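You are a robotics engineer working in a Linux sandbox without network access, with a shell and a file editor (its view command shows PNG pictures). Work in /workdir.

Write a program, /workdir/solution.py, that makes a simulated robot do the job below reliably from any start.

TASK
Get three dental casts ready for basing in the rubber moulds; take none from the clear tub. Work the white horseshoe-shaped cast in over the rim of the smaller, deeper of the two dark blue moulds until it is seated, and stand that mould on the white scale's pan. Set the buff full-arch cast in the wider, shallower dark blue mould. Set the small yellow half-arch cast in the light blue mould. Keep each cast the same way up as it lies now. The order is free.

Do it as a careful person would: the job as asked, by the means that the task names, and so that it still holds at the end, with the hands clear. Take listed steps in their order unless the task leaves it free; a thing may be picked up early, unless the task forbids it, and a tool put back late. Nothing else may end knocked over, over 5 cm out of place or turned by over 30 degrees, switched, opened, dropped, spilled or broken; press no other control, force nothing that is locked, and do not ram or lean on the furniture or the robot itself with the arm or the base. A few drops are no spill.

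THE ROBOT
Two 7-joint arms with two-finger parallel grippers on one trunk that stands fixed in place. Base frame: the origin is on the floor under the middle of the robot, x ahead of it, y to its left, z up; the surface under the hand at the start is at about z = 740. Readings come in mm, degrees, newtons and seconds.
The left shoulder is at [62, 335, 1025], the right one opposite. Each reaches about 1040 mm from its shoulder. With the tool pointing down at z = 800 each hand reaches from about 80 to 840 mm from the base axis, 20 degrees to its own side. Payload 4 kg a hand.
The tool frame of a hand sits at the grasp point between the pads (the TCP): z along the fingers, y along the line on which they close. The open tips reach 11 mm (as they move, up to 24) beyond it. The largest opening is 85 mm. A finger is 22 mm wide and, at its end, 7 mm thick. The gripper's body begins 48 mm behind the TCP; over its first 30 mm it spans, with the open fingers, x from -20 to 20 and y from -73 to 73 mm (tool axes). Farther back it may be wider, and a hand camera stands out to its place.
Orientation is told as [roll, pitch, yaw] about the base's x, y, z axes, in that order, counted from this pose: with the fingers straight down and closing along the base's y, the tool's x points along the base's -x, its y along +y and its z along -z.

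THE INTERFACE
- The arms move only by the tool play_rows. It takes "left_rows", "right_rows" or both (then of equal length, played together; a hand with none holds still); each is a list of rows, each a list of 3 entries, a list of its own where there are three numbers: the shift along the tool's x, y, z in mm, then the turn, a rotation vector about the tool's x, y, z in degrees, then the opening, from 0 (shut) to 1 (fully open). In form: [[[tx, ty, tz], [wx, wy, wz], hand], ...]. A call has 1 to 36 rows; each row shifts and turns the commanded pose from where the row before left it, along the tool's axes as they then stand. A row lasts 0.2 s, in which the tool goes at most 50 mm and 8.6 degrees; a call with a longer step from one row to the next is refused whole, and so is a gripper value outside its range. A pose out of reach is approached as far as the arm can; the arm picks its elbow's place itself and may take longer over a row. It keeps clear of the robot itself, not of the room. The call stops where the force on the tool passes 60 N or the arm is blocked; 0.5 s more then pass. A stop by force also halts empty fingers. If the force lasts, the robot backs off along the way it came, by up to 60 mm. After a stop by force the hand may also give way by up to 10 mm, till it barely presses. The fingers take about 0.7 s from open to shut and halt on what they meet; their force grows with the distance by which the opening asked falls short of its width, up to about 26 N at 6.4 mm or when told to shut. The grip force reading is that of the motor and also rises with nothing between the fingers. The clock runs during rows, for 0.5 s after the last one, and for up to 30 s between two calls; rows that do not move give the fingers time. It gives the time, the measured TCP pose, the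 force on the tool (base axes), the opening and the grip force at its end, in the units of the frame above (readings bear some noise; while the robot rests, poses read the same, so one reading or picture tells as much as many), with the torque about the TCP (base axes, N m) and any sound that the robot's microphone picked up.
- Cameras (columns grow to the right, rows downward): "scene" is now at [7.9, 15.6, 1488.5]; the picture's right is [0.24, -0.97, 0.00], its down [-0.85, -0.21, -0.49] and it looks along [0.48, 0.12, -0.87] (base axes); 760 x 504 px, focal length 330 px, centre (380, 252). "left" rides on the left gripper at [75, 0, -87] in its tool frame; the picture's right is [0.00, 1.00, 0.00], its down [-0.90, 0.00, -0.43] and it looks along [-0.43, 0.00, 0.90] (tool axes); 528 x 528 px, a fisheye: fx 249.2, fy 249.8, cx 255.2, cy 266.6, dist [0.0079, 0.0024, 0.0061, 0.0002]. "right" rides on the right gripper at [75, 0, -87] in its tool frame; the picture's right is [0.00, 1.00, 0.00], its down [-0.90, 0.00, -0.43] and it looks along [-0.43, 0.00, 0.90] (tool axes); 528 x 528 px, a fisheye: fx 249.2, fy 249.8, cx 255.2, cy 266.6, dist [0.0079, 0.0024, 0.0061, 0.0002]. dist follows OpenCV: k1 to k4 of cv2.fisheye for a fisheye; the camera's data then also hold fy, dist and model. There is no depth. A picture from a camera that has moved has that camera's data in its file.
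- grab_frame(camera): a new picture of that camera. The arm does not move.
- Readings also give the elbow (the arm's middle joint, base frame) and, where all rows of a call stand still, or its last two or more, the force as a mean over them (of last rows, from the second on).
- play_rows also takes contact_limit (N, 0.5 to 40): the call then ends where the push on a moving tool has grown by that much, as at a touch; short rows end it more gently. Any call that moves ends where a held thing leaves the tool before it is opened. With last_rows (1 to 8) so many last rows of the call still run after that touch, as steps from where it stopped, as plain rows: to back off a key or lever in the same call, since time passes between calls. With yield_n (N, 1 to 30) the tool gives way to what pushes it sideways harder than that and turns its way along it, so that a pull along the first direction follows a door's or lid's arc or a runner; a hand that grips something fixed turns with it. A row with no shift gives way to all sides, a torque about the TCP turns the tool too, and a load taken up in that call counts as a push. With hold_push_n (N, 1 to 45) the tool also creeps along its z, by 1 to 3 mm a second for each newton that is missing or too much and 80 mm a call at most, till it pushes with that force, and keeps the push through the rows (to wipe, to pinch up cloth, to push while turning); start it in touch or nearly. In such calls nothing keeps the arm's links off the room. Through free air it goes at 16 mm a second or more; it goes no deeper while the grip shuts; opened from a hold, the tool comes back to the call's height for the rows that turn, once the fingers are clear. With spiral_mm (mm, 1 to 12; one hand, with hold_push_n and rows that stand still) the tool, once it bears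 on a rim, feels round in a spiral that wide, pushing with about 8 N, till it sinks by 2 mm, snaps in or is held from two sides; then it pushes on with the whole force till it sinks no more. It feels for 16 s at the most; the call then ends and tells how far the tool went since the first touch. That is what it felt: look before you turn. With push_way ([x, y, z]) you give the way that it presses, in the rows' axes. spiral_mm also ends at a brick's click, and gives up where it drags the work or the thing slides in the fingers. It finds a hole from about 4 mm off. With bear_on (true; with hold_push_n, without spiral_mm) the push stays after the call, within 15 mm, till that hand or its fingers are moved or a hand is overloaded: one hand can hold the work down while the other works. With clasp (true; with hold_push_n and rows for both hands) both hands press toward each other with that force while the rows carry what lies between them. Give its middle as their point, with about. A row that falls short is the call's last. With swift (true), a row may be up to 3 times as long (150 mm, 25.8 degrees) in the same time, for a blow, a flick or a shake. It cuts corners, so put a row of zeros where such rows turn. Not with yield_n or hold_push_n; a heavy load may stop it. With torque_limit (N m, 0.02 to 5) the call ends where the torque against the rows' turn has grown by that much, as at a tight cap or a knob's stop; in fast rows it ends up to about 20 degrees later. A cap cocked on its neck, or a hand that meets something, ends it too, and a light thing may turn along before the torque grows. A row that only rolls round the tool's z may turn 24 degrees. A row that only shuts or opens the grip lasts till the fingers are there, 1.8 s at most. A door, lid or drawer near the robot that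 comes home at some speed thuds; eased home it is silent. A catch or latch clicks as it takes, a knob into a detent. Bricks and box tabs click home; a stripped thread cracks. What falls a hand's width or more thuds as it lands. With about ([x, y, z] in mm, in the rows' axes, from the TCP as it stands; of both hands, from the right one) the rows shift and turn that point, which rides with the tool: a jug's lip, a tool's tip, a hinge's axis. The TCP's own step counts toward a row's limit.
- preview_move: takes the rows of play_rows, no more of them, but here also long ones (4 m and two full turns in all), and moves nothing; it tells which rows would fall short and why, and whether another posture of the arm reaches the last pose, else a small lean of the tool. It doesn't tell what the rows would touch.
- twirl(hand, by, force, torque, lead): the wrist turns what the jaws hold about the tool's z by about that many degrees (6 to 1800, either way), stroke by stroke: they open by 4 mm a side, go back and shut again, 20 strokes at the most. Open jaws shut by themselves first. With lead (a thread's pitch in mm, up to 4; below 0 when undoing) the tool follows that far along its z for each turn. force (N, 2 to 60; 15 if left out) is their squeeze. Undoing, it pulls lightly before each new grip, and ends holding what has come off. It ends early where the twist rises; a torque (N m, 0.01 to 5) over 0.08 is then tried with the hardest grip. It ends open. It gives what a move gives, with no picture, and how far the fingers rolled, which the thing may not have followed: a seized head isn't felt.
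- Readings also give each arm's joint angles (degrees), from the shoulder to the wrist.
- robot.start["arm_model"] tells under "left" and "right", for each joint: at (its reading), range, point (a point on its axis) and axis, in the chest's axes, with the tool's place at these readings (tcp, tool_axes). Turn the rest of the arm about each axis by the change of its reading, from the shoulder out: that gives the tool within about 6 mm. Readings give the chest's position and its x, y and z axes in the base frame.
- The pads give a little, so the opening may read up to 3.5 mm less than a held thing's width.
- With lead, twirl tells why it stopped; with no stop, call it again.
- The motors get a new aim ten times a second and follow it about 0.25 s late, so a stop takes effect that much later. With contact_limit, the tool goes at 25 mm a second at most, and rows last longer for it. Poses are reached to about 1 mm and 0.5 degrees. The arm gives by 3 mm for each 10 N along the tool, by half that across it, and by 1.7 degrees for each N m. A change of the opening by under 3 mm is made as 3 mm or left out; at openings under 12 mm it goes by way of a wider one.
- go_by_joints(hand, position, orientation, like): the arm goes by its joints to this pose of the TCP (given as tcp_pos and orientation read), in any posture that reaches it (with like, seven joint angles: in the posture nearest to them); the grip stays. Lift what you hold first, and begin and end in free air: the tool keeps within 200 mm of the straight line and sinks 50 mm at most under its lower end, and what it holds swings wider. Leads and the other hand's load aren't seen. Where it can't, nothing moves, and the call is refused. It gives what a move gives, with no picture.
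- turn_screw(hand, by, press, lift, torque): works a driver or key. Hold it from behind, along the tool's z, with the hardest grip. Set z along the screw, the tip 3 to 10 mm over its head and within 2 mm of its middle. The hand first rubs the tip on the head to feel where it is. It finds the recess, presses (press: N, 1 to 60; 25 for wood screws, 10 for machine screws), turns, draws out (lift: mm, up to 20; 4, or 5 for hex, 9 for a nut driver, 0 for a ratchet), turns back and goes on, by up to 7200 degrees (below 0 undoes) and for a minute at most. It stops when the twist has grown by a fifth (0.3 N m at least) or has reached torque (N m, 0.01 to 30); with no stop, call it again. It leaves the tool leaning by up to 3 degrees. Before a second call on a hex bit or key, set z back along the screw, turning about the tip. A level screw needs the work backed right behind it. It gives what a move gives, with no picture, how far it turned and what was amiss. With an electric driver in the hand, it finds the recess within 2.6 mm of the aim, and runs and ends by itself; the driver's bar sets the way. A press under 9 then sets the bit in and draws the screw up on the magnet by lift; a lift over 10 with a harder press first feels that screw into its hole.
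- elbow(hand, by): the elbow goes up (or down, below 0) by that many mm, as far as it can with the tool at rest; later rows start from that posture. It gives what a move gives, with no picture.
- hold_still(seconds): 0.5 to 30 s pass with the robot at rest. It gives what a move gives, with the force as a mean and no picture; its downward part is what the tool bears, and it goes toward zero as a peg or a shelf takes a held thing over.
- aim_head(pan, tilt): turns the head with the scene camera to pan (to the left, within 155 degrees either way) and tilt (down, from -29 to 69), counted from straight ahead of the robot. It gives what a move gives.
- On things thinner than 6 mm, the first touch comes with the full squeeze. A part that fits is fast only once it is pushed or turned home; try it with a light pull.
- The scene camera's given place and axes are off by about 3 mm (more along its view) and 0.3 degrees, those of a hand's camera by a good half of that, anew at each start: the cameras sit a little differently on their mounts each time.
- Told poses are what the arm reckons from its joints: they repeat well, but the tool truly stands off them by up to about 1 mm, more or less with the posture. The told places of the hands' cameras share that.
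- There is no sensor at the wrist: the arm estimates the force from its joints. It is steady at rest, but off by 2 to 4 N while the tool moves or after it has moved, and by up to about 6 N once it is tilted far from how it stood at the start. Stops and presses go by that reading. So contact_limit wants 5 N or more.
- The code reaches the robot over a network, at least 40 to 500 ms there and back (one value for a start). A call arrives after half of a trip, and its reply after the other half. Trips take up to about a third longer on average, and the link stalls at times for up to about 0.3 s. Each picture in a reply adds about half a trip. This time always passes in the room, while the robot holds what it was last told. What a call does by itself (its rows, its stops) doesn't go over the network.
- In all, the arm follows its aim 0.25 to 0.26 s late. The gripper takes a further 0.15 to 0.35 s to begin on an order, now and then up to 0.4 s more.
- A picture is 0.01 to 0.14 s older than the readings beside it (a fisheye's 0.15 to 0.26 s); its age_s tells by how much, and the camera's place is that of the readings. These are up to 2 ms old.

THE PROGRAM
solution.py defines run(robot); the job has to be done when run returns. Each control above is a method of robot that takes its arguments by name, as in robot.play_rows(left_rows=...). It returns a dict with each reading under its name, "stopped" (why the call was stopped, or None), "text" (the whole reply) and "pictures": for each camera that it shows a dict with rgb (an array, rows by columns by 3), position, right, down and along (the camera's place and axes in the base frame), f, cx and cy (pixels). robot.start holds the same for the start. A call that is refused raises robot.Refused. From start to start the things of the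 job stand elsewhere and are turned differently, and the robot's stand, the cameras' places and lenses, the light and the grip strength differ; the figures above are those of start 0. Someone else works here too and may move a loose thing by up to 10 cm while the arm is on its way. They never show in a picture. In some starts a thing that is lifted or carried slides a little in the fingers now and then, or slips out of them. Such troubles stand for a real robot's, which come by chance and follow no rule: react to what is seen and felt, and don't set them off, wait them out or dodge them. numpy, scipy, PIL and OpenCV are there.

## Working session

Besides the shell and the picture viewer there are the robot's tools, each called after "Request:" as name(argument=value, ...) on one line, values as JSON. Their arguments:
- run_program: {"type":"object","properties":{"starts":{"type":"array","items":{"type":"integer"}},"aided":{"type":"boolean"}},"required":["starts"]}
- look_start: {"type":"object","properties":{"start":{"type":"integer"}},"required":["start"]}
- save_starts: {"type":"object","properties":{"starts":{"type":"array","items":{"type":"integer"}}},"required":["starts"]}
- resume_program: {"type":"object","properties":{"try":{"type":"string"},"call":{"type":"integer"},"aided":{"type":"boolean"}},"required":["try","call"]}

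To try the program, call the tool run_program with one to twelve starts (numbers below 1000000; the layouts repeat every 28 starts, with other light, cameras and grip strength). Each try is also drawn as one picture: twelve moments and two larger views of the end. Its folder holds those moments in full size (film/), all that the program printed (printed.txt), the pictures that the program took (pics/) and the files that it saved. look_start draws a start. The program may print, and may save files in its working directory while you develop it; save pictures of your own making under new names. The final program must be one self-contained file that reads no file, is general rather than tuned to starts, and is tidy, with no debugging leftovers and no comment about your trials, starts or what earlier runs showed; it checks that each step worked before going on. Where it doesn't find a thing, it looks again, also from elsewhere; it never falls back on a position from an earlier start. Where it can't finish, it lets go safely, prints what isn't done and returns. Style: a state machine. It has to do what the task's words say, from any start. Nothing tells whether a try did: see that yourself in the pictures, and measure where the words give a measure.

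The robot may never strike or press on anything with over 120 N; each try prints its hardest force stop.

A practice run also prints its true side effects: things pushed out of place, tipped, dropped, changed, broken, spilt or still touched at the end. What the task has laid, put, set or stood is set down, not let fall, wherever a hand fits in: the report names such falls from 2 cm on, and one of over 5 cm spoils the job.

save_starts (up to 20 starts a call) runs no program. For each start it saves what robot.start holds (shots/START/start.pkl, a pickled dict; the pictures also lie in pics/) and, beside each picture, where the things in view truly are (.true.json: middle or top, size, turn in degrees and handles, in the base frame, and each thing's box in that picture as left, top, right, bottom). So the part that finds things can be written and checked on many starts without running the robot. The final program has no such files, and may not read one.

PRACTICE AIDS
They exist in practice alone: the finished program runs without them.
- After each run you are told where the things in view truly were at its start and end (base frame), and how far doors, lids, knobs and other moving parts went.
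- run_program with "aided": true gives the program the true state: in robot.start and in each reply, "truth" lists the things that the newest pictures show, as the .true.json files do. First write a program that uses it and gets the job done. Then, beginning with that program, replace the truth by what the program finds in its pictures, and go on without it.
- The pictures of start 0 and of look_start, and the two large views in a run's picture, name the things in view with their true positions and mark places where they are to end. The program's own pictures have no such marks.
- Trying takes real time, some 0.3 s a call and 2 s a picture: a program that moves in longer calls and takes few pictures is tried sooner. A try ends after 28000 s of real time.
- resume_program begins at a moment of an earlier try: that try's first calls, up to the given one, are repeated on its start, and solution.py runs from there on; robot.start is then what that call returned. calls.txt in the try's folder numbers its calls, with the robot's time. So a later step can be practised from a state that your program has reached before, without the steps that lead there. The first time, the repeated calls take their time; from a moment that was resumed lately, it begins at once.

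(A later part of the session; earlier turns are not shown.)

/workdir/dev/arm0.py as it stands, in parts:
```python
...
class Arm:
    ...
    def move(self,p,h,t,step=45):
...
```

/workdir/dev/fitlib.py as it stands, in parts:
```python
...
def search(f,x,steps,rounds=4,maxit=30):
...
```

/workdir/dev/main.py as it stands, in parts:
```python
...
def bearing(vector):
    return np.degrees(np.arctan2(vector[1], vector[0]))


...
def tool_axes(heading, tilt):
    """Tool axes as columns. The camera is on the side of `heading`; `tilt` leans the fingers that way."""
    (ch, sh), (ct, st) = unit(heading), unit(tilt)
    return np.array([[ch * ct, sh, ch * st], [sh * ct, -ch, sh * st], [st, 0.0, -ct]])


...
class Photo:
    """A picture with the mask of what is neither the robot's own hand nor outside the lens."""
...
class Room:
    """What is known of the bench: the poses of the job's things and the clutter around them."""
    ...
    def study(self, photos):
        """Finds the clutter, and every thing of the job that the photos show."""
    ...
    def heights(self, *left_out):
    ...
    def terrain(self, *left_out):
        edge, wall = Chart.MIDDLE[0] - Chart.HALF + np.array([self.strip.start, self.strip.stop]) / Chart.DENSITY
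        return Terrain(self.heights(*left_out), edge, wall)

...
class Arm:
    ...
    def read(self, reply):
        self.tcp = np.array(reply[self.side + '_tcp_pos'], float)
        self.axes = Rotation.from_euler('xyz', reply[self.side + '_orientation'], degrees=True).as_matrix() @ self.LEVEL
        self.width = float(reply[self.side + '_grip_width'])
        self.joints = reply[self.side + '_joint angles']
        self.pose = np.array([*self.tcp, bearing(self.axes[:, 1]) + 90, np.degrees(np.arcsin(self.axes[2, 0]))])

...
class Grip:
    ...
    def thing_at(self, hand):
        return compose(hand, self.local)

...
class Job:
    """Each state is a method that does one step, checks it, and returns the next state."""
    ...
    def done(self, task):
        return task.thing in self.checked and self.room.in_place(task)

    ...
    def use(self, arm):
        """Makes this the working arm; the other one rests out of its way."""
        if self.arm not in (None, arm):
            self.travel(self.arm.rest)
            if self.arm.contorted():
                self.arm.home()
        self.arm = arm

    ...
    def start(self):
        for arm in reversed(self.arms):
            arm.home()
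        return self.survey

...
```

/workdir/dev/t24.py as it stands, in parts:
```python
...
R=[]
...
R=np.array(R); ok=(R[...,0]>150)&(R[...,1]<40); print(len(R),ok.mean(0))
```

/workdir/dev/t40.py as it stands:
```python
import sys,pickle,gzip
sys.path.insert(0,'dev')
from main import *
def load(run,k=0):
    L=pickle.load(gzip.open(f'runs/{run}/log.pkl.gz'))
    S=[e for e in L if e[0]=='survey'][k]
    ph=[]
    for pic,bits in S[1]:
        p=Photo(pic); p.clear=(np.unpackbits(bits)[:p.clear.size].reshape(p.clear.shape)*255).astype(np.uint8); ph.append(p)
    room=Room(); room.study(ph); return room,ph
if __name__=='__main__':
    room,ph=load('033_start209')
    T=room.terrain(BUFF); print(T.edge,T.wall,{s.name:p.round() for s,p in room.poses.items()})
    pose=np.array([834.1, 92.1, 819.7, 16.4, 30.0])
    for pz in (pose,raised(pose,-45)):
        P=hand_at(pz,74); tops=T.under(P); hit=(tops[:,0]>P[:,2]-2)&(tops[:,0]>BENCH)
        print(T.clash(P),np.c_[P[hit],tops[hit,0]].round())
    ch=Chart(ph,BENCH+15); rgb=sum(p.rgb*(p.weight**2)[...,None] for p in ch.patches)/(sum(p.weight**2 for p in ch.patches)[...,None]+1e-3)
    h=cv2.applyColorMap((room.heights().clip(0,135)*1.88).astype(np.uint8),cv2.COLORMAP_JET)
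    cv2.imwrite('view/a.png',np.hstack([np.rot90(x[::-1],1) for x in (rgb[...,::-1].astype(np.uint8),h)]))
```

View /workdir/view/a.png

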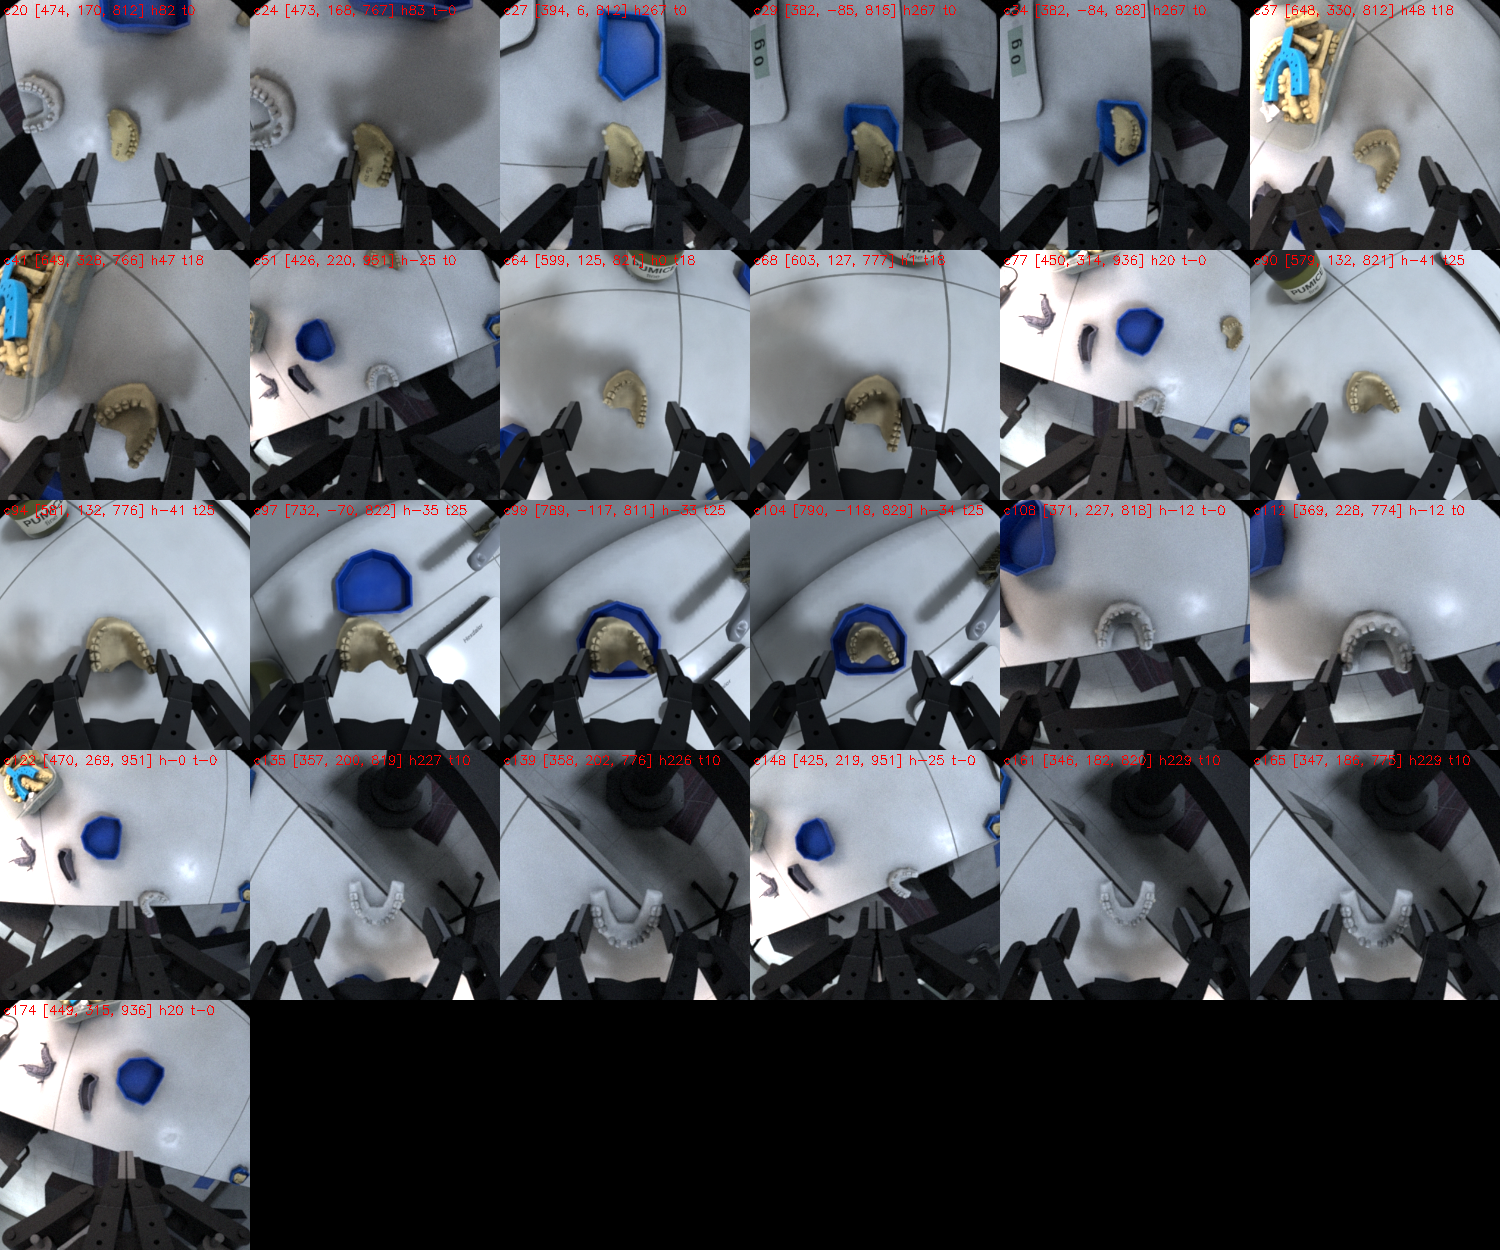

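```bash
cd /workdir && cat > dev/t45.py <<'E'
import sys,glob,re,pickle,ast,numpy as np
from scipy.spatial.transform import Rotation as R
S=pickle.load(open(sorted(glob.glob('shots/*/start.pkl'))[0],'rb'))
def fk(side,j):
    m=S['arm_model'][side]; J=m['joints'] if 'joints' in m else None
    p=np.array(m['tcp'],float)
    for q,jt in reversed(list(zip(j,J))):
        p=np.array(jt['point'])+R.from_rotvec(np.array(jt['axis'])*np.radians(q-jt['at'])).apply(p-np.array(jt['point']))
    return p+[0,0,1024.8]
seen=set()
for f in sorted(glob.glob('runs/*/log.txt')):
    L=open(f).read().split('\n'); thing=side=None; state=None
    for i,l in enumerate(L):
        m=re.match(r'\s+plan .* (white|buff|yellow|deep) \w+: (left|right) tilt (\d+) dir (\S+)',l)
        if m: thing,side,tilt,d=m.groups()
        if l and l[0]!=' ' and not l.startswith('recover'): state=l.split()[0]
        if '!!' in l and 'held thing left' in l:
            side='left' if 'the left arm' in l else 'right'
            rec=next((x for x in L[i:] if x.startswith('recover')),None); st=next((x for x in L[i:] if x.strip().startswith('study')),None)
            if not rec or not st: continue
            p=fk(side,ast.literal_eval(rec[rec.index('['):]))
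            m=re.search(thing[:4]+r'(@\d+)?:(\[.*?\]|\S+)',st)
            if not m or m.group(2)[0]!='[': continue
            q=np.array(ast.literal_eval(m.group(2))); key=(f[8:18],tuple(p.round(-1)))
            if key in seen: continue
            seen.add(key)
            print(f[5:17],thing,state,'tilt',tilt,d,p.round(),q[:2],m.group(1) or '','dist',round(np.hypot(*(q[:2]-p[:2]))))
E
python3 dev/t45.py
```

```text
Traceback (most recent call last):
  File "/workdir/dev/t45.py", line 21, in <module>
    p=fk(side,ast.literal_eval(rec[rec.index('['):]))
  File "/workdir/dev/t45.py", line 7, in fk
    for q,jt in reversed(list(zip(j,J))):
                              ~~~^^^^^
TypeError: 'NoneType' object is not iterable
```

```bash
cd /workdir && cat > solution.py <<'E'
def run(robot):
    s = robot.start
    print({k: s[k] for k in ('left_tcp_pos', 'left_orientation', 'left_grip_width', 'stopped')})
E
```

```text
(no output)
```

Request:
resume_program(try="048_start357", call=60)

```text
start 357: the program ran to its end; ended at 121 s after 0 calls; force stops 0; side effects: next lower on the floor; picture: runs/049_start357/film.png
truly, at the start (base frame, mm): white lower cast middle [461.0, 320.0, 752.0], turned 169.0 degrees; medium base former middle [391.0, 226.0, 754.0], turned -86.0 degrees; kitchen scale pan top [608.0, -200.0, 758.0], turned -90.0 degrees; buff upper cast middle [792.0, 224.0, 754.0], turned -118.0 degrees; large base former middle [679.0, -16.0, 750.0], turned -172.0 degrees; numbered yellow part cast middle [669.0, 126.0, 751.0], turned -2.0 degrees; small base former middle [511.0, -26.0, 756.0], turned -46.0 degrees; blue impression tray middle [651.0, 471.0, 782.0], turned 139.0 degrees; yellow cast scrap middle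 [645.0, 424.0, 778.0], turned -130.0 degrees; yellow cast scrap middle [628.0, 445.0, 774.0], turned -121.0 degrees; white cast scrap middle [592.0, 456.0, 767.0], turned -66.0 degrees; yellow cast scrap middle [641.0, 494.0, 784.0], turned -157.0 degrees; buff cast scrap middle [624.0, 467.0, 765.0], turned -144.0 degrees; yellow cast scrap middle [622.0, 494.0, 772.0], turned -146.0 degrees; clear tub middle [654.0, 465.0, 774.0], turned -148.0 degrees; yellow upper cast middle [635.0, 433.0, 757.0], turned 33.0 degrees
truly, at the end (base frame, mm): white lower cast middle [311.0, 137.0, 709.0], turned 148.0 degrees; medium base former middle [391.0, 226.0, 754.0], turned -86.0 degrees; kitchen scale pan top [608.0, -200.0, 758.0], turned -90.0 degrees; buff upper cast middle [680.0, -21.0, 758.0], turned -105.0 degrees; large base former middle [679.0, -16.0, 750.0], turned -172.0 degrees; numbered yellow part cast middle [507.0, -24.0, 755.0], turned 20.0 degrees; small base former middle [511.0, -26.0, 756.0], turned -46.0 degrees; hollow printed model middle [456.0, 393.0, 754.0], turned -90.0 degrees; yellow cast scrap middle [645.0, 424.0, 778.0], turned -130.0 degrees; white cast scrap middle [592.0, 456.0, 767.0], turned -66.0 degrees; pumice jar lid middle [790.0, 90.0, 811.0], turned -90.0 degrees; kitchen scale tare button middle [504.0, -255.0, 759.0], slid to -0.0 (shut 0.0, open 2.0); yellow upper cast middle [635.0, 433.0, 757.0], turned 33.0 degrees; pumice jar middle [790.0, 90.0, 777.0], turned -90.0 degrees; yellow cast scrap middle [628.0, 445.0, 774.0], turned -121.0 degrees; printed arch model middle [488.0, 512.0, 751.0], turned -90.0 degrees
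truly, parts that move: collet ring turns from 0 (shut) to 60 (open) degrees: 0 at the start, 0 to 0 on the way, 0 at the end; kitchen scale tare button slides from 0 (shut) to 2 (open) mm: -0 at the start, -0 to -0 on the way, -0 at the end
{'left_tcp_pos': [430.5, 140.6, 817.5], 'left_orientation': [-0.1, 0.0, 175.2], 'left_grip_width': 3.1, 'stopped': 'stopped in row 16 (left hand): the held thing left the tool; the commanded pose is now the measured one'}
```

```bash
cd /workdir && cp dev/final_v2.py solution.py && python3 -c "
import pickle,glob
S=pickle.load(open(sorted(glob.glob('shots/*/start.pkl'))[0],'rb'))
m=S['arm_model']['left']; print(type(m), str(m)[:900])"
```

```text
<class 'dict'> {'at': [24.7, 36.5, 67.33, 87.29, -34.03, 78.89, -134.79], 'range': [[-175.0, 175.0], [-126.0, 126.0], [-175.0, 175.0], [2.0, 145.0], [-175.0, 175.0], [-117.0, 117.0], [-175.0, 175.0]], 'point': [[60.0, 330.0, -128.4], [62.2, 334.9, 0.0], [178.6, 288.4, 169.1], [295.6, 231.9, 334.7], [443.0, 372.8, 291.4], [516.4, 446.5, 271.2], [516.8, 446.5, 103.7]], 'axis': [[0.0, 0.0, -1.0], [0.4178, 0.9085, 0.0], [0.5404, -0.2485, 0.8038], [-0.5129, 0.66, 0.5489], [0.6918, 0.6964, -0.1909], [-0.7095, 0.7047, -0.0004], [0.0016, 0.0009, -1.0]], 'slides': [False, False, False, False, False, False, False], 'tcp': [517.0, 446.7, -38.3], 'tool_axes': [[-1.0, 0.0003, -0.0016], [0.0003, 1.0, 0.0009], [0.0016, 0.0009, -1.0]]}
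```

```bash
cd /workdir && python3 - <<'E'
s=open('dev/t45.py').read()
a=s.index('def fk'); b=s.index('seen=set()')
s=s[:a]+'''def fk(side,j):
    m=S['arm_model'][side]; p=np.array(m['tcp'],float); A=np.array(m['tool_axes'],float)
    for k in range(6,-1,-1):
        r=R.from_rotvec(np.array(m['axis'][k])*np.radians(j[k]-m['at'][k])); o=np.array(m['point'][k])
        p=o+r.apply(p-o); A=r.apply(A)
    return p+[0,0,1024.8], np.degrees(np.arctan2(A[1,1],A[1,0]))-90
'''+s[b:]
s=s.replace("p=fk(","p,h=fk(").replace("'dist',round(np.hypot(*(q[:2]-p[:2]))))","'h',round(h),'ahead,left',R.from_euler('z',-h,degrees=True).apply([*(q[:2]-p[:2]),0])[:2].round())")
open('dev/t45.py','w').write(s)
E
python3 dev/t45.py; sed -n 30,91p src/a_geom.py
```

```text
026_start130 buff carry tilt 30 -14/14 [793.  17. 845.] [824 -45]  h -227 ahead,left [-66.  20.]
026_start132 white carry tilt 10 0/14 [629. 280. 820.] [624 272]  h -261 ahead,left [-7.  6.]
026_start132 white carry tilt 18 0/14 [640. 255. 822.] [673 227]  h -215 ahead,left [-43.   4.]
033_start204 yellow carry tilt 0 0/2 [521.  64. 815.] [478  44]  h -225 ahead,left [17. 45.]
033_start205 white carry tilt 0 0/14 [465. 105. 815.] [435 118]  h -137 ahead,left [ 13. -30.]
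034_start216 white carry tilt 10 0/14 [649. 243. 820.] [643 252]  h -194 ahead,left [ 8. -7.]
034_start217 yellow carry tilt 0 0/2 [574.  98. 808.] [677 115] @156 h -259 ahead,left [  -2. -105.]
034_start218 white carry tilt 0 0/14 [564. 184. 822.] [562 191]  h -183 ahead,left [ 2. -7.]
035_start230 buff carry tilt 18 150/11 [723. 209. 822.] [732 250]  h -120 ahead,left [-40. -13.]
035_start236 white grasp tilt 0 0/14 [616. 169. 817.] [653 193]  h 32 ahead,left [44.  0.]
035_start236 white carry tilt 25 0/14 [571. 122. 825.] [591 142]  h -112 ahead,left [-26.  10.]
035_start236 white carry tilt 10 0/14 [572. 124. 824.] [587 136]  h -116 ahead,left [-17.   9.]
046_start309 white grasp tilt 10 90/2 [770. 310. 812.] [750 332]  h -180 ahead,left [ 20. -22.]
046_start309 white grasp tilt 0 0/14 [747. 342. 823.] [743 353]  h -81 ahead,left [-12.  -3.]
046_start321 yellow carry tilt 10 0/2 [539. -76. 820.] [572 -70]  h -117 ahead,left [-21.  26.]
046_start327 yellow carry tilt 0 0/2 [414.  40. 816.] [469  75]  h -242 ahead,left [  5. -65.]
046_start327 yellow grasp tilt 0 0/2 [472.  79. 793.] [455  74] @156 h -162 ahead,left [18. -0.]
046_start327 yellow carry tilt 10 0/2 [421.  27. 809.] [490  72]  h -266 ahead,left [ 40. -72.]
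046_start327 buff lower tilt 18 22/13 [ 807. -120.  815.] [ 808 -120]  h -180 ahead,left [-1.  0.]
046_start327 white carry tilt 0 0/14 [505. 222. 821.] [502 237]  h -97 ahead,left [-15.  -5.]
    return np.asarray(points, float) @ np.array([[c, s], [-s, c]])


def bearing(vector):
    return np.degrees(np.arctan2(vector[1], vector[0]))


def gap(a, b):
    return float(np.hypot(a[0] - b[0], a[1] - b[1]))


def agree(a, b):
    """Whether two sightings tell of the same pose."""
    return gap(a, b) < 8 and abs(wrap(a[3] - b[3])) < 12


def compose(frame, local):
    """The pose that `local` has when it is told in `frame`."""
    return np.array([*(frame[:2] + turn(local[:2], frame[3])), frame[2] + local[2], wrap(frame[3] + local[3])])


def relative(frame, pose):
    """`pose` as told in `frame`."""
    return np.array([*turn(pose[:2] - frame[:2], -frame[3]), pose[2] - frame[2], wrap(pose[3] - frame[3])])


def raised(pose, by):
    pose = np.array(pose, float)
    pose[2] += by
    return pose


def at_height(points, z):
    return np.c_[np.asarray(points, float), np.full(len(points), float(z))]


def circle(x, y, radius, n=12):
    return np.array([x, y]) + radius * unit(np.arange(n) * 360.0 / n).T


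def tool_axes(heading, tilt):
    """Tool axes as columns. The camera is on the side of `heading`; `tilt` leans the fingers that way."""
    (ch, sh), (ct, st) = unit(heading), unit(tilt)
    return np.array([[ch * ct, sh, ch * st], [sh * ct, -ch, sh * st], [st, 0.0, -ct]])


def tip_reach(opening):
    """How far the finger tips stand out beyond the TCP at this opening."""
    return np.sqrt(57.15 ** 2 - (opening / 2 - 5) ** 2) - 32.15


def project(pic, points):
    d = np.asarray(points, float) - np.asarray(pic['position'])
    x, y, z = (d @ np.asarray(pic[axis]) for axis in ('right', 'down', 'along'))
    if pic.get('model') == 'fisheye':
        r = np.hypot(x, y) + 1e-9
        theta = np.arctan2(r, z)
        scale = theta * np.polyval([*pic['dist'][::-1], 1.0], theta ** 2) / r
    else:
        scale = 1.0 / np.maximum(z, 1e-3)
    return np.stack([pic['f'] * scale * x + pic['cx'], pic.get('fy', pic['f']) * scale * y + pic['cy']], -1)
```

```bash
cd /workdir && cat dev/t42.py | head -30; cat dev/ed.py; cat > dev/t46.py <<'E'
"""kinematic dry run of the state machine: time that loads hang near the edge"""
import sys,pickle,glob,gzip,os,time,importlib,numpy as np
sys.path.insert(0,'dev')
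M=importlib.import_module(sys.argv[1]); from scipy.spatial.transform import Rotation as R
SH={s.name:s for s in (M.SCALE,*M.MOULDS,*M.CASTS)}
def rooms():
    if os.path.exists('dev/rooms.pkl'): return pickle.load(open('dev/rooms.pkl','rb'))
    out={}
    for f in sorted(glob.glob('runs/03[345]*/log.pkl.gz')+glob.glob('runs/046*/log.pkl.gz')):
        k=int(f.split('start')[1].split('/')[0])%28
        if k in out: continue
        S=[e for e in pickle.load(gzip.open(f)) if e[0]=='survey'][0]; ph=[]
        for pic,bits in S[1]:
            p=M.Photo(pic); p.clear=(np.unpackbits(bits)[:p.clear.size].reshape(p.clear.shape)*255).astype(np.uint8); ph.append(p)
        r=M.Room(); r.study(ph); out[k]=dict(poses={s.name:p for s,p in r.poses.items()},tub=r.tub,clutter=r.clutter,strip=r.strip,plain=r.plain)
    pickle.dump(out,open('dev/rooms.pkl','wb')); return out
S0=pickle.load(open(sorted(glob.glob('shots/*/start.pkl'))[0],'rb'))
class Rb: start=S0; Refused=ZeroDivisionError
G={}
def expose(dt):
    j=G['job']; g=j.grip
    G['t']+=dt
    if g and g.thing in M.CASTS:
        p=g.thing_at(j.arm.pose); d=p[0]-G['edge']
        w=np.clip((p[2]-748)/20,0,1)
        G['air']+=dt*w; e=dt*w*min(0.5*np.exp(-d/35),1); G['e'][G['state']]=G['e'].get(G['state'],0)+e
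        G['trace'].append((g.thing.name,*p))
def play(self,rows,**lim):
    for t,w,o in rows:
        self.tcp=self.tcp+self.axes@np.array(t); self.axes=self.axes@R.from_rotvec(w,degrees=True).as_matrix()
        self.pose=np.array([*self.tcp,M.bearing(self.axes[:,1])+90,np.degrees(np.arcsin(self.axes[2,0]))]); expose(0.2)
    j=G['job']; self.width=self.opening or j.move.grip.hold.width; expose(0.8)
def home(self): self.pose=self.rest.copy(); self.tcp=self.rest[:3].copy(); self.axes=M.tool_axes(*self.rest[3:])
def photo(self): expose(0.8)
ROOMS=rooms()
M.Arm.play=play; M.Arm.home=home; M.Arm.photo=photo; M.Arm.contorted=lambda s:False
M.Room.spot=lambda *a:True; M.locate=lambda s,p,g,*a,**k:(np.array(g),1.0); M.Job.measure_load=lambda s,p:p
def survey(self): self.use(None); self.changed=False; return self.choose
M.Job.survey=survey
_route=M.route
def route(arm,goal,terrain,grip=None):
    t=time.process_time(); w=_route(arm,goal,terrain,grip); t=time.process_time()-t; G['cpu']=max(G['cpu'],t); expose(t); return w
M.route=route
def wrapst(n):
    f=getattr(M.Job,n)
    def g(self):
        G['state']=n
        if n=='grasp': m=self.move; G['moves'].append('%s:%s t%d %d/%d c%.0f%s'%(m.grip.thing.name[:4],m.grip.arm.side[0],m.grip.tilt,m.grip.hold.direction,m.grip.hold.low,m.cost,'' if m.target else ' ASIDE'))
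        return f(self)
    setattr(M.Job,n,g)
for n in 'grasp carry lower'.split(): wrapst(n)
M.Job.report=lambda s:None
def sim(k,D=None):
    D=D or ROOMS[k]; j=M.Job(Rb()); r=j.room
    r.poses={SH[n]:p.copy() for n,p in D['poses'].items()}; r.tub,r.clutter,r.strip,r.plain=D['tub'],D['clutter'],D['strip'],D['plain']
    G.update(job=j,edge=r.terrain().edge,e={},t=0,air=0,moves=[],trace=[],cpu=0); h=r.heights(); j.run()
    return j,h
if __name__=='__main__':
    tot={}; air=0; out={}
    for k in sorted(ROOMS):
        j,h=sim(k); air+=G['air']; out[k]=(h,G['trace'])
        for s,e in G['e'].items(): tot[s]=tot.get(s,0)+e
        if '-q' not in sys.argv or not all(j.done(t) for t in M.TASKS): print(k,all(j.done(t) for t in M.TASKS),' '.join('%.2f'%e for e in G['e'].values()),'cpu %.1f'%G['cpu'],'|',', '.join(G['moves']))
    print({s:round(e,2) for s,e in tot.items()},'sum',round(sum(tot.values()),2),'air',round(air))
    pickle.dump(out,open('dev/traces.pkl','wb'))
E
time python3 dev/t46.py final_v2
```

```text
import sys,glob,time; sys.path.insert(0,'dev')
from t40 import *
import os
class R: start=pickle.load(open(sorted(glob.glob('shots/*/start.pkl'))[0],'rb'))
arms=[Arm(R,'left'),Arm(R,'right')]
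ALL=(SCALE,*MOULDS,*CASTS)
def rooms():
    if not os.path.exists('dev/rooms.pkl'):
        D={}
        for f in sorted(glob.glob('runs/0[123]*/log.pkl.gz'),reverse=True):
            run=f.split('/')[1]; lay=int(run.split('start')[1])%28
            if lay in D: continue
            try: room,_=load(run)
            except Exception: continue
            if len(room.poses)==7 and not any(room.in_place(t) for t in TASKS) and not any(l.roll for l in room.lying.values()):
                D[lay]=(run,[room.poses[s] for s in ALL],room.tub,room.clutter,room.strip,room.plain)
        pickle.dump(D,open('dev/rooms.pkl','wb'))
    for lay,(run,poses,*rest) in sorted(pickle.load(open('dev/rooms.pkl','rb')).items()):
        room=Room(); room.poses=dict(zip(ALL,poses)); room.tub,room.clutter,room.strip,room.plain=rest
        yield lay,run,room
def tell(m): return 'NONE' if not m else '%s %s t%d %d/%g c%.1f>%s'%(m.grip.thing.name[:4],m.grip.arm.side[0],m.grip.tilt,m.grip.hold.direction,m.grip.hold.low,m.cost,m.target.name[:4] if m.target else '-')
if __name__=='__main__':
  for lay,run,room in rooms():
    P=Planner(room,arms); out=[]
    for task in TASKS[1:3]:
        for _ in range(3):
            m=P.plan(task); out.append(tell(m))
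            if not m: break
            room.shift(m.grip.thing,m.seat)
            if m.target: break
def sub(f,a,b,n=1):
    s=open(f).read(); assert s.count(a)>=1,(f,a); s=s.replace(a,b) if n==0 else s.replace(a,b,n); open(f,'w').write(s)
def between(f,a,b,new):
    s=open(f).read(); i=s.index(a); j=s.index(b,i) if b else len(s); open(f,'w').write(s[:i]+new+s[j:])Traceback (most recent call last):
  File "/workdir/dev/t46.py", line 61, in <module>
    j,h=sim(k); air+=G['air']; out[k]=(h,G['trace'])
        ~~~^^^
  File "/workdir/dev/t46.py", line 55, in sim
    r.poses={SH[n]:p.copy() for n,p in D['poses'].items()}; r.tub,r.clutter,r.strip,r.plain=D['tub'],D['clutter'],D['strip'],D['plain']
                                       ~^^^^^^^^^
TypeError: tuple indices must be integers or slices, not str

real	0m0.313s
user	0m0.456s
sys	0m0.053s
```

```bash
cd /workdir && sed -i 's#dev/rooms.pkl#dev/rooms2.pkl#g' dev/t46.py && time python3 dev/t46.py final_v2
```

```text
Setback: the white cast is not seated
Setback: the white cast is not seated
Setback: the white cast is not seated
Setback: the white cast is not seated
0 False 0.03 0.19 0.34 cpu 0.0 | yell:l t0 0/2 c3, buff:l t10 -14/14 c2, whit:l t0 0/14 c3, deep:r t0 90/10 c0
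Setback: the white cast is not seated
Setback: the white cast is not seated
Setback: the white cast is not seated
Setback: the white cast is not seated
1 False 0.09 0.35 0.07 cpu 0.0 | yell:l t0 0/2 c1, buff:l t10 22/13 c1, whit:l t10 90/2 c11 ASIDE, whit:l t0 0/14 c1, deep:l t25 90/10 c2
Setback: the white cast is not seated
Setback: the white cast is not seated
Setback: the white cast is not seated
Setback: the white cast is not seated
2 False 0.21 0.39 0.67 cpu 0.0 | yell:r t0 0/2 c2, buff:l t18 -14/14 c2, whit:l t0 0/14 c2, deep:l t0 90/10 c0
Setback: the white cast is not seated
Setback: the white cast is not seated
Setback: the white cast is not seated
Setback: the white cast is not seated
3 False 0.08 0.03 0.01 cpu 0.0 | yell:l t0 0/2 c1, buff:l t30 -14/14 c5, deep:l t30 90/10 c12 ASIDE, whit:l t0 0/14 c2, deep:l t18 90/10 c1
Setback: the white cast is not seated
Setback: the white cast is not seated
Setback: the white cast is not seated
Setback: the white cast is not seated
4 False 0.16 0.40 1.14 cpu 0.0 | yell:l t0 0/2 c2, buff:l t10 -14/14 c1, whit:l t0 0/14 c4, deep:r t10 90/10 c1
Setback: the white cast is not seated
Setback: the white cast is not seated
Setback: the white cast is not seated
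Setback: the white cast is not seated
5 False 0.14 0.60 0.95 cpu 0.1 | yell:l t0 0/2 c1, buff:l t30 130/12 c5, whit:l t0 0/14 c1, deep:r t0 90/10 c1
Setback: the white cast is not seated
Setback: the white cast is not seated
Setback: the white cast is not seated
Setback: the white cast is not seated
6 False 0.04 0.68 1.47 cpu 0.1 | yell:l t0 0/2 c1, buff:l t10 130/12 c2, whit:l t0 0/14 c3, deep:r t0 90/10 c1
Setback: the white cast is not seated
Setback: the white cast is not seated
Setback: the white cast is not seated
Setback: the white cast is not seated
7 False 0.40 0.51 0.10 cpu 0.0 | yell:r t0 0/2 c2, buff:l t0 22/13 c0, whit:l t0 0/14 c2, deep:r t0 90/10 c0
Setback: the white cast is not seated
Setback: the white cast is not seated
Setback: the white cast is not seated
Setback: the white cast is not seated
8 False 0.20 0.13 0.01 cpu 0.0 | yell:l t0 0/2 c1, buff:l t25 -14/14 c4, whit:l t0 0/14 c1, deep:r t18 90/10 c2
Setback: the white cast is not seated
Setback: the white cast is not seated
Setback: the white cast is not seated
Setback: the white cast is not seated
9 False 0.03 0.33 0.40 cpu 0.1 | yell:l t0 0/2 c1, buff:l t25 22/13 c2, whit:l t0 0/14 c3, deep:r t0 90/10 c1
Setback: the white cast is not seated
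Setback: the white cast is not seated
Setback: the white cast is not seated
Setback: the white cast is not seated
10 False 0.34 0.61 0.24 cpu 0.1 | yell:l t0 0/2 c6, buff:l t30 -14/14 c5, whit:l t0 0/14 c1, deep:r t0 90/10 c0
Setback: the white cast is not seated
Setback: the white cast is not seated
Setback: the white cast is not seated
Setback: the white cast is not seated
11 False 0.23 0.20 0.04 cpu 0.0 | yell:l t10 0/2 c4, buff:l t25 -14/14 c3, whit:l t0 0/14 c2, deep:l t10 90/10 c1
Setback: the white cast is not seated
Setback: the white cast is not seated
Setback: the white cast is not seated
Setback: the white cast is not seated
12 False 0.00 0.55 0.84 cpu 0.1 | yell:l t0 0/2 c2, buff:l t18 22/13 c2, whit:l t0 0/14 c2, deep:r t0 90/10 c0
Setback: the white cast is not seated
Setback: the white cast is not seated
Setback: the white cast is not seated
Setback: the white cast is not seated
13 False 0.14 0.07 0.00 cpu 0.5 | yell:l t10 0/2 c5, whit:l t0 0/14 c1, deep:r t0 90/10 c0, buff:l t30 22/13 c54
Setback: the white cast is not seated
Setback: the white cast is not seated
Setback: the white cast is not seated
Setback: the white cast is not seated
14 False 0.02 0.17 0.39 cpu 0.1 | yell:l t0 0/2 c1, buff:l t18 22/13 c2, whit:l t0 0/14 c1, deep:r t18 90/10 c3
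Setback: the white cast is not seated
Setback: the white cast is not seated
Setback: the white cast is not seated
Setback: the white cast is not seated
15 False 0.00 0.09 0.60 cpu 0.4 | yell:l t0 0/2 c1, whit:l t0 90/2 c12 ASIDE, whit:r t10 0/14 c3, deep:r t0 90/10 c0, buff:l t25 22/13 c34
Setback: the white cast is not seated
Setback: the white cast is not seated
Setback: the white cast is not seated
Setback: the white cast is not seated
16 False 0.07 1.29 1.38 cpu 0.0 | yell:l t0 0/2 c1, buff:l t0 130/12 c2, whit:l t0 0/14 c3, deep:r t0 90/10 c2
Setback: the white cast is not seated
Setback: the white cast is not seated
Setback: the white cast is not seated
Setback: the white cast is not seated
17 False 0.05 0.10 0.00 cpu 0.1 | yell:l t0 98/2 c6, buff:l t25 -14/14 c4, whit:l t0 0/14 c1, deep:r t18 90/10 c2
Setback: the white cast is not seated
Setback: the white cast is not seated
Setback: the white cast is not seated
Setback: the white cast is not seated
18 False 0.03 0.19 0.15 cpu 0.1 | yell:l t0 0/2 c3, buff:l t30 -14/14 c4, whit:l t0 0/14 c2, deep:l t0 90/10 c0
Setback: the white cast is not seated
Setback: the white cast is not seated
Setback: the white cast is not seated
Setback: the white cast is not seated
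19 False 0.34 0.77 1.12 cpu 0.0 | yell:l t0 0/2 c1, buff:l t18 42/2 c9 ASIDE, buff:r t18 22/13 c2, whit:l t0 0/14 c5, deep:l t0 90/10 c6 ASIDE, deep:r t0 90/10 c0
Setback: the white cast is not seated
Setback: the white cast is not seated
Setback: the white cast is not seated
Setback: the white cast is not seated
20 False 0.05 0.09 0.94 cpu 0.0 | yell:l t0 0/2 c1, buff:r t10 22/13 c3, whit:l t10 0/14 c4, deep:l t18 90/10 c1
Setback: the white cast is not seated
Setback: the white cast is not seated
Setback: the white cast is not seated
Setback: the white cast is not seated
21 False 0.03 0.49 0.86 cpu 0.1 | yell:l t0 0/2 c1, buff:l t18 22/13 c2, whit:l t0 0/14 c3, deep:r t0 90/10 c0
Setback: the white cast is not seated
Setback: the white cast is not seated
Setback: the white cast is not seated
Setback: the white cast is not seated
22 False 0.03 0.37 0.99 cpu 0.0 | yell:l t0 0/2 c1, buff:l t25 -14/14 c4, whit:l t0 0/14 c3, deep:l t18 90/10 c1
Setback: the white cast is not seated
Setback: the white cast is not seated
Setback: the white cast is not seated
Setback: the white cast is not seated
23 False 0.04 0.05 0.13 cpu 0.1 | yell:l t0 0/2 c3, buff:r t35 -14/14 c8, whit:l t0 0/14 c1, deep:r t0 90/10 c0
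Setback: the white cast is not seated
Setback: the white cast is not seated
Setback: the white cast is not seated
Setback: the white cast is not seated
24 False 0.37 0.55 0.83 cpu 0.0 | yell:l t0 0/2 c1, buff:l t18 150/11 c2, deep:l t10 90/10 c9 ASIDE, whit:r t0 0/14 c2, deep:r t0 90/10 c0
Setback: the white cast is not seated
Setback: the white cast is not seated
Setback: the white cast is not seated
Setback: the white cast is not seated
25 False 0.35 0.65 0.09 cpu 0.1 | yell:r t0 0/2 c6, buff:l t30 -14/14 c3, whit:l t0 0/14 c1, deep:l t0 90/10 c0
Setback: the white cast is not seated
Setback: the white cast is not seated
Setback: the white cast is not seated
Setback: the white cast is not seated
26 False 0.00 0.29 0.57 cpu 0.0 | yell:l t0 0/2 c1, buff:l t25 150/11 c12 ASIDE, buff:r t30 22/13 c4, whit:l t0 0/14 c1, deep:r t0 90/10 c0
Setback: the white cast is not seated
Setback: the white cast is not seated
Setback: the white cast is not seated
Setback: the white cast is not seated
27 False 0.05 0.53 0.85 cpu 0.1 | yell:l t0 0/2 c2, buff:l t18 150/11 c3, whit:l t0 0/14 c6, deep:l t10 90/10 c3
{'grasp': np.float64(3.52), 'carry': np.float64(10.68), 'lower': np.float64(15.17)} sum 29.38 air 1051
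real	7m45.799s
user	7m42.908s
sys	0m4.517s
```

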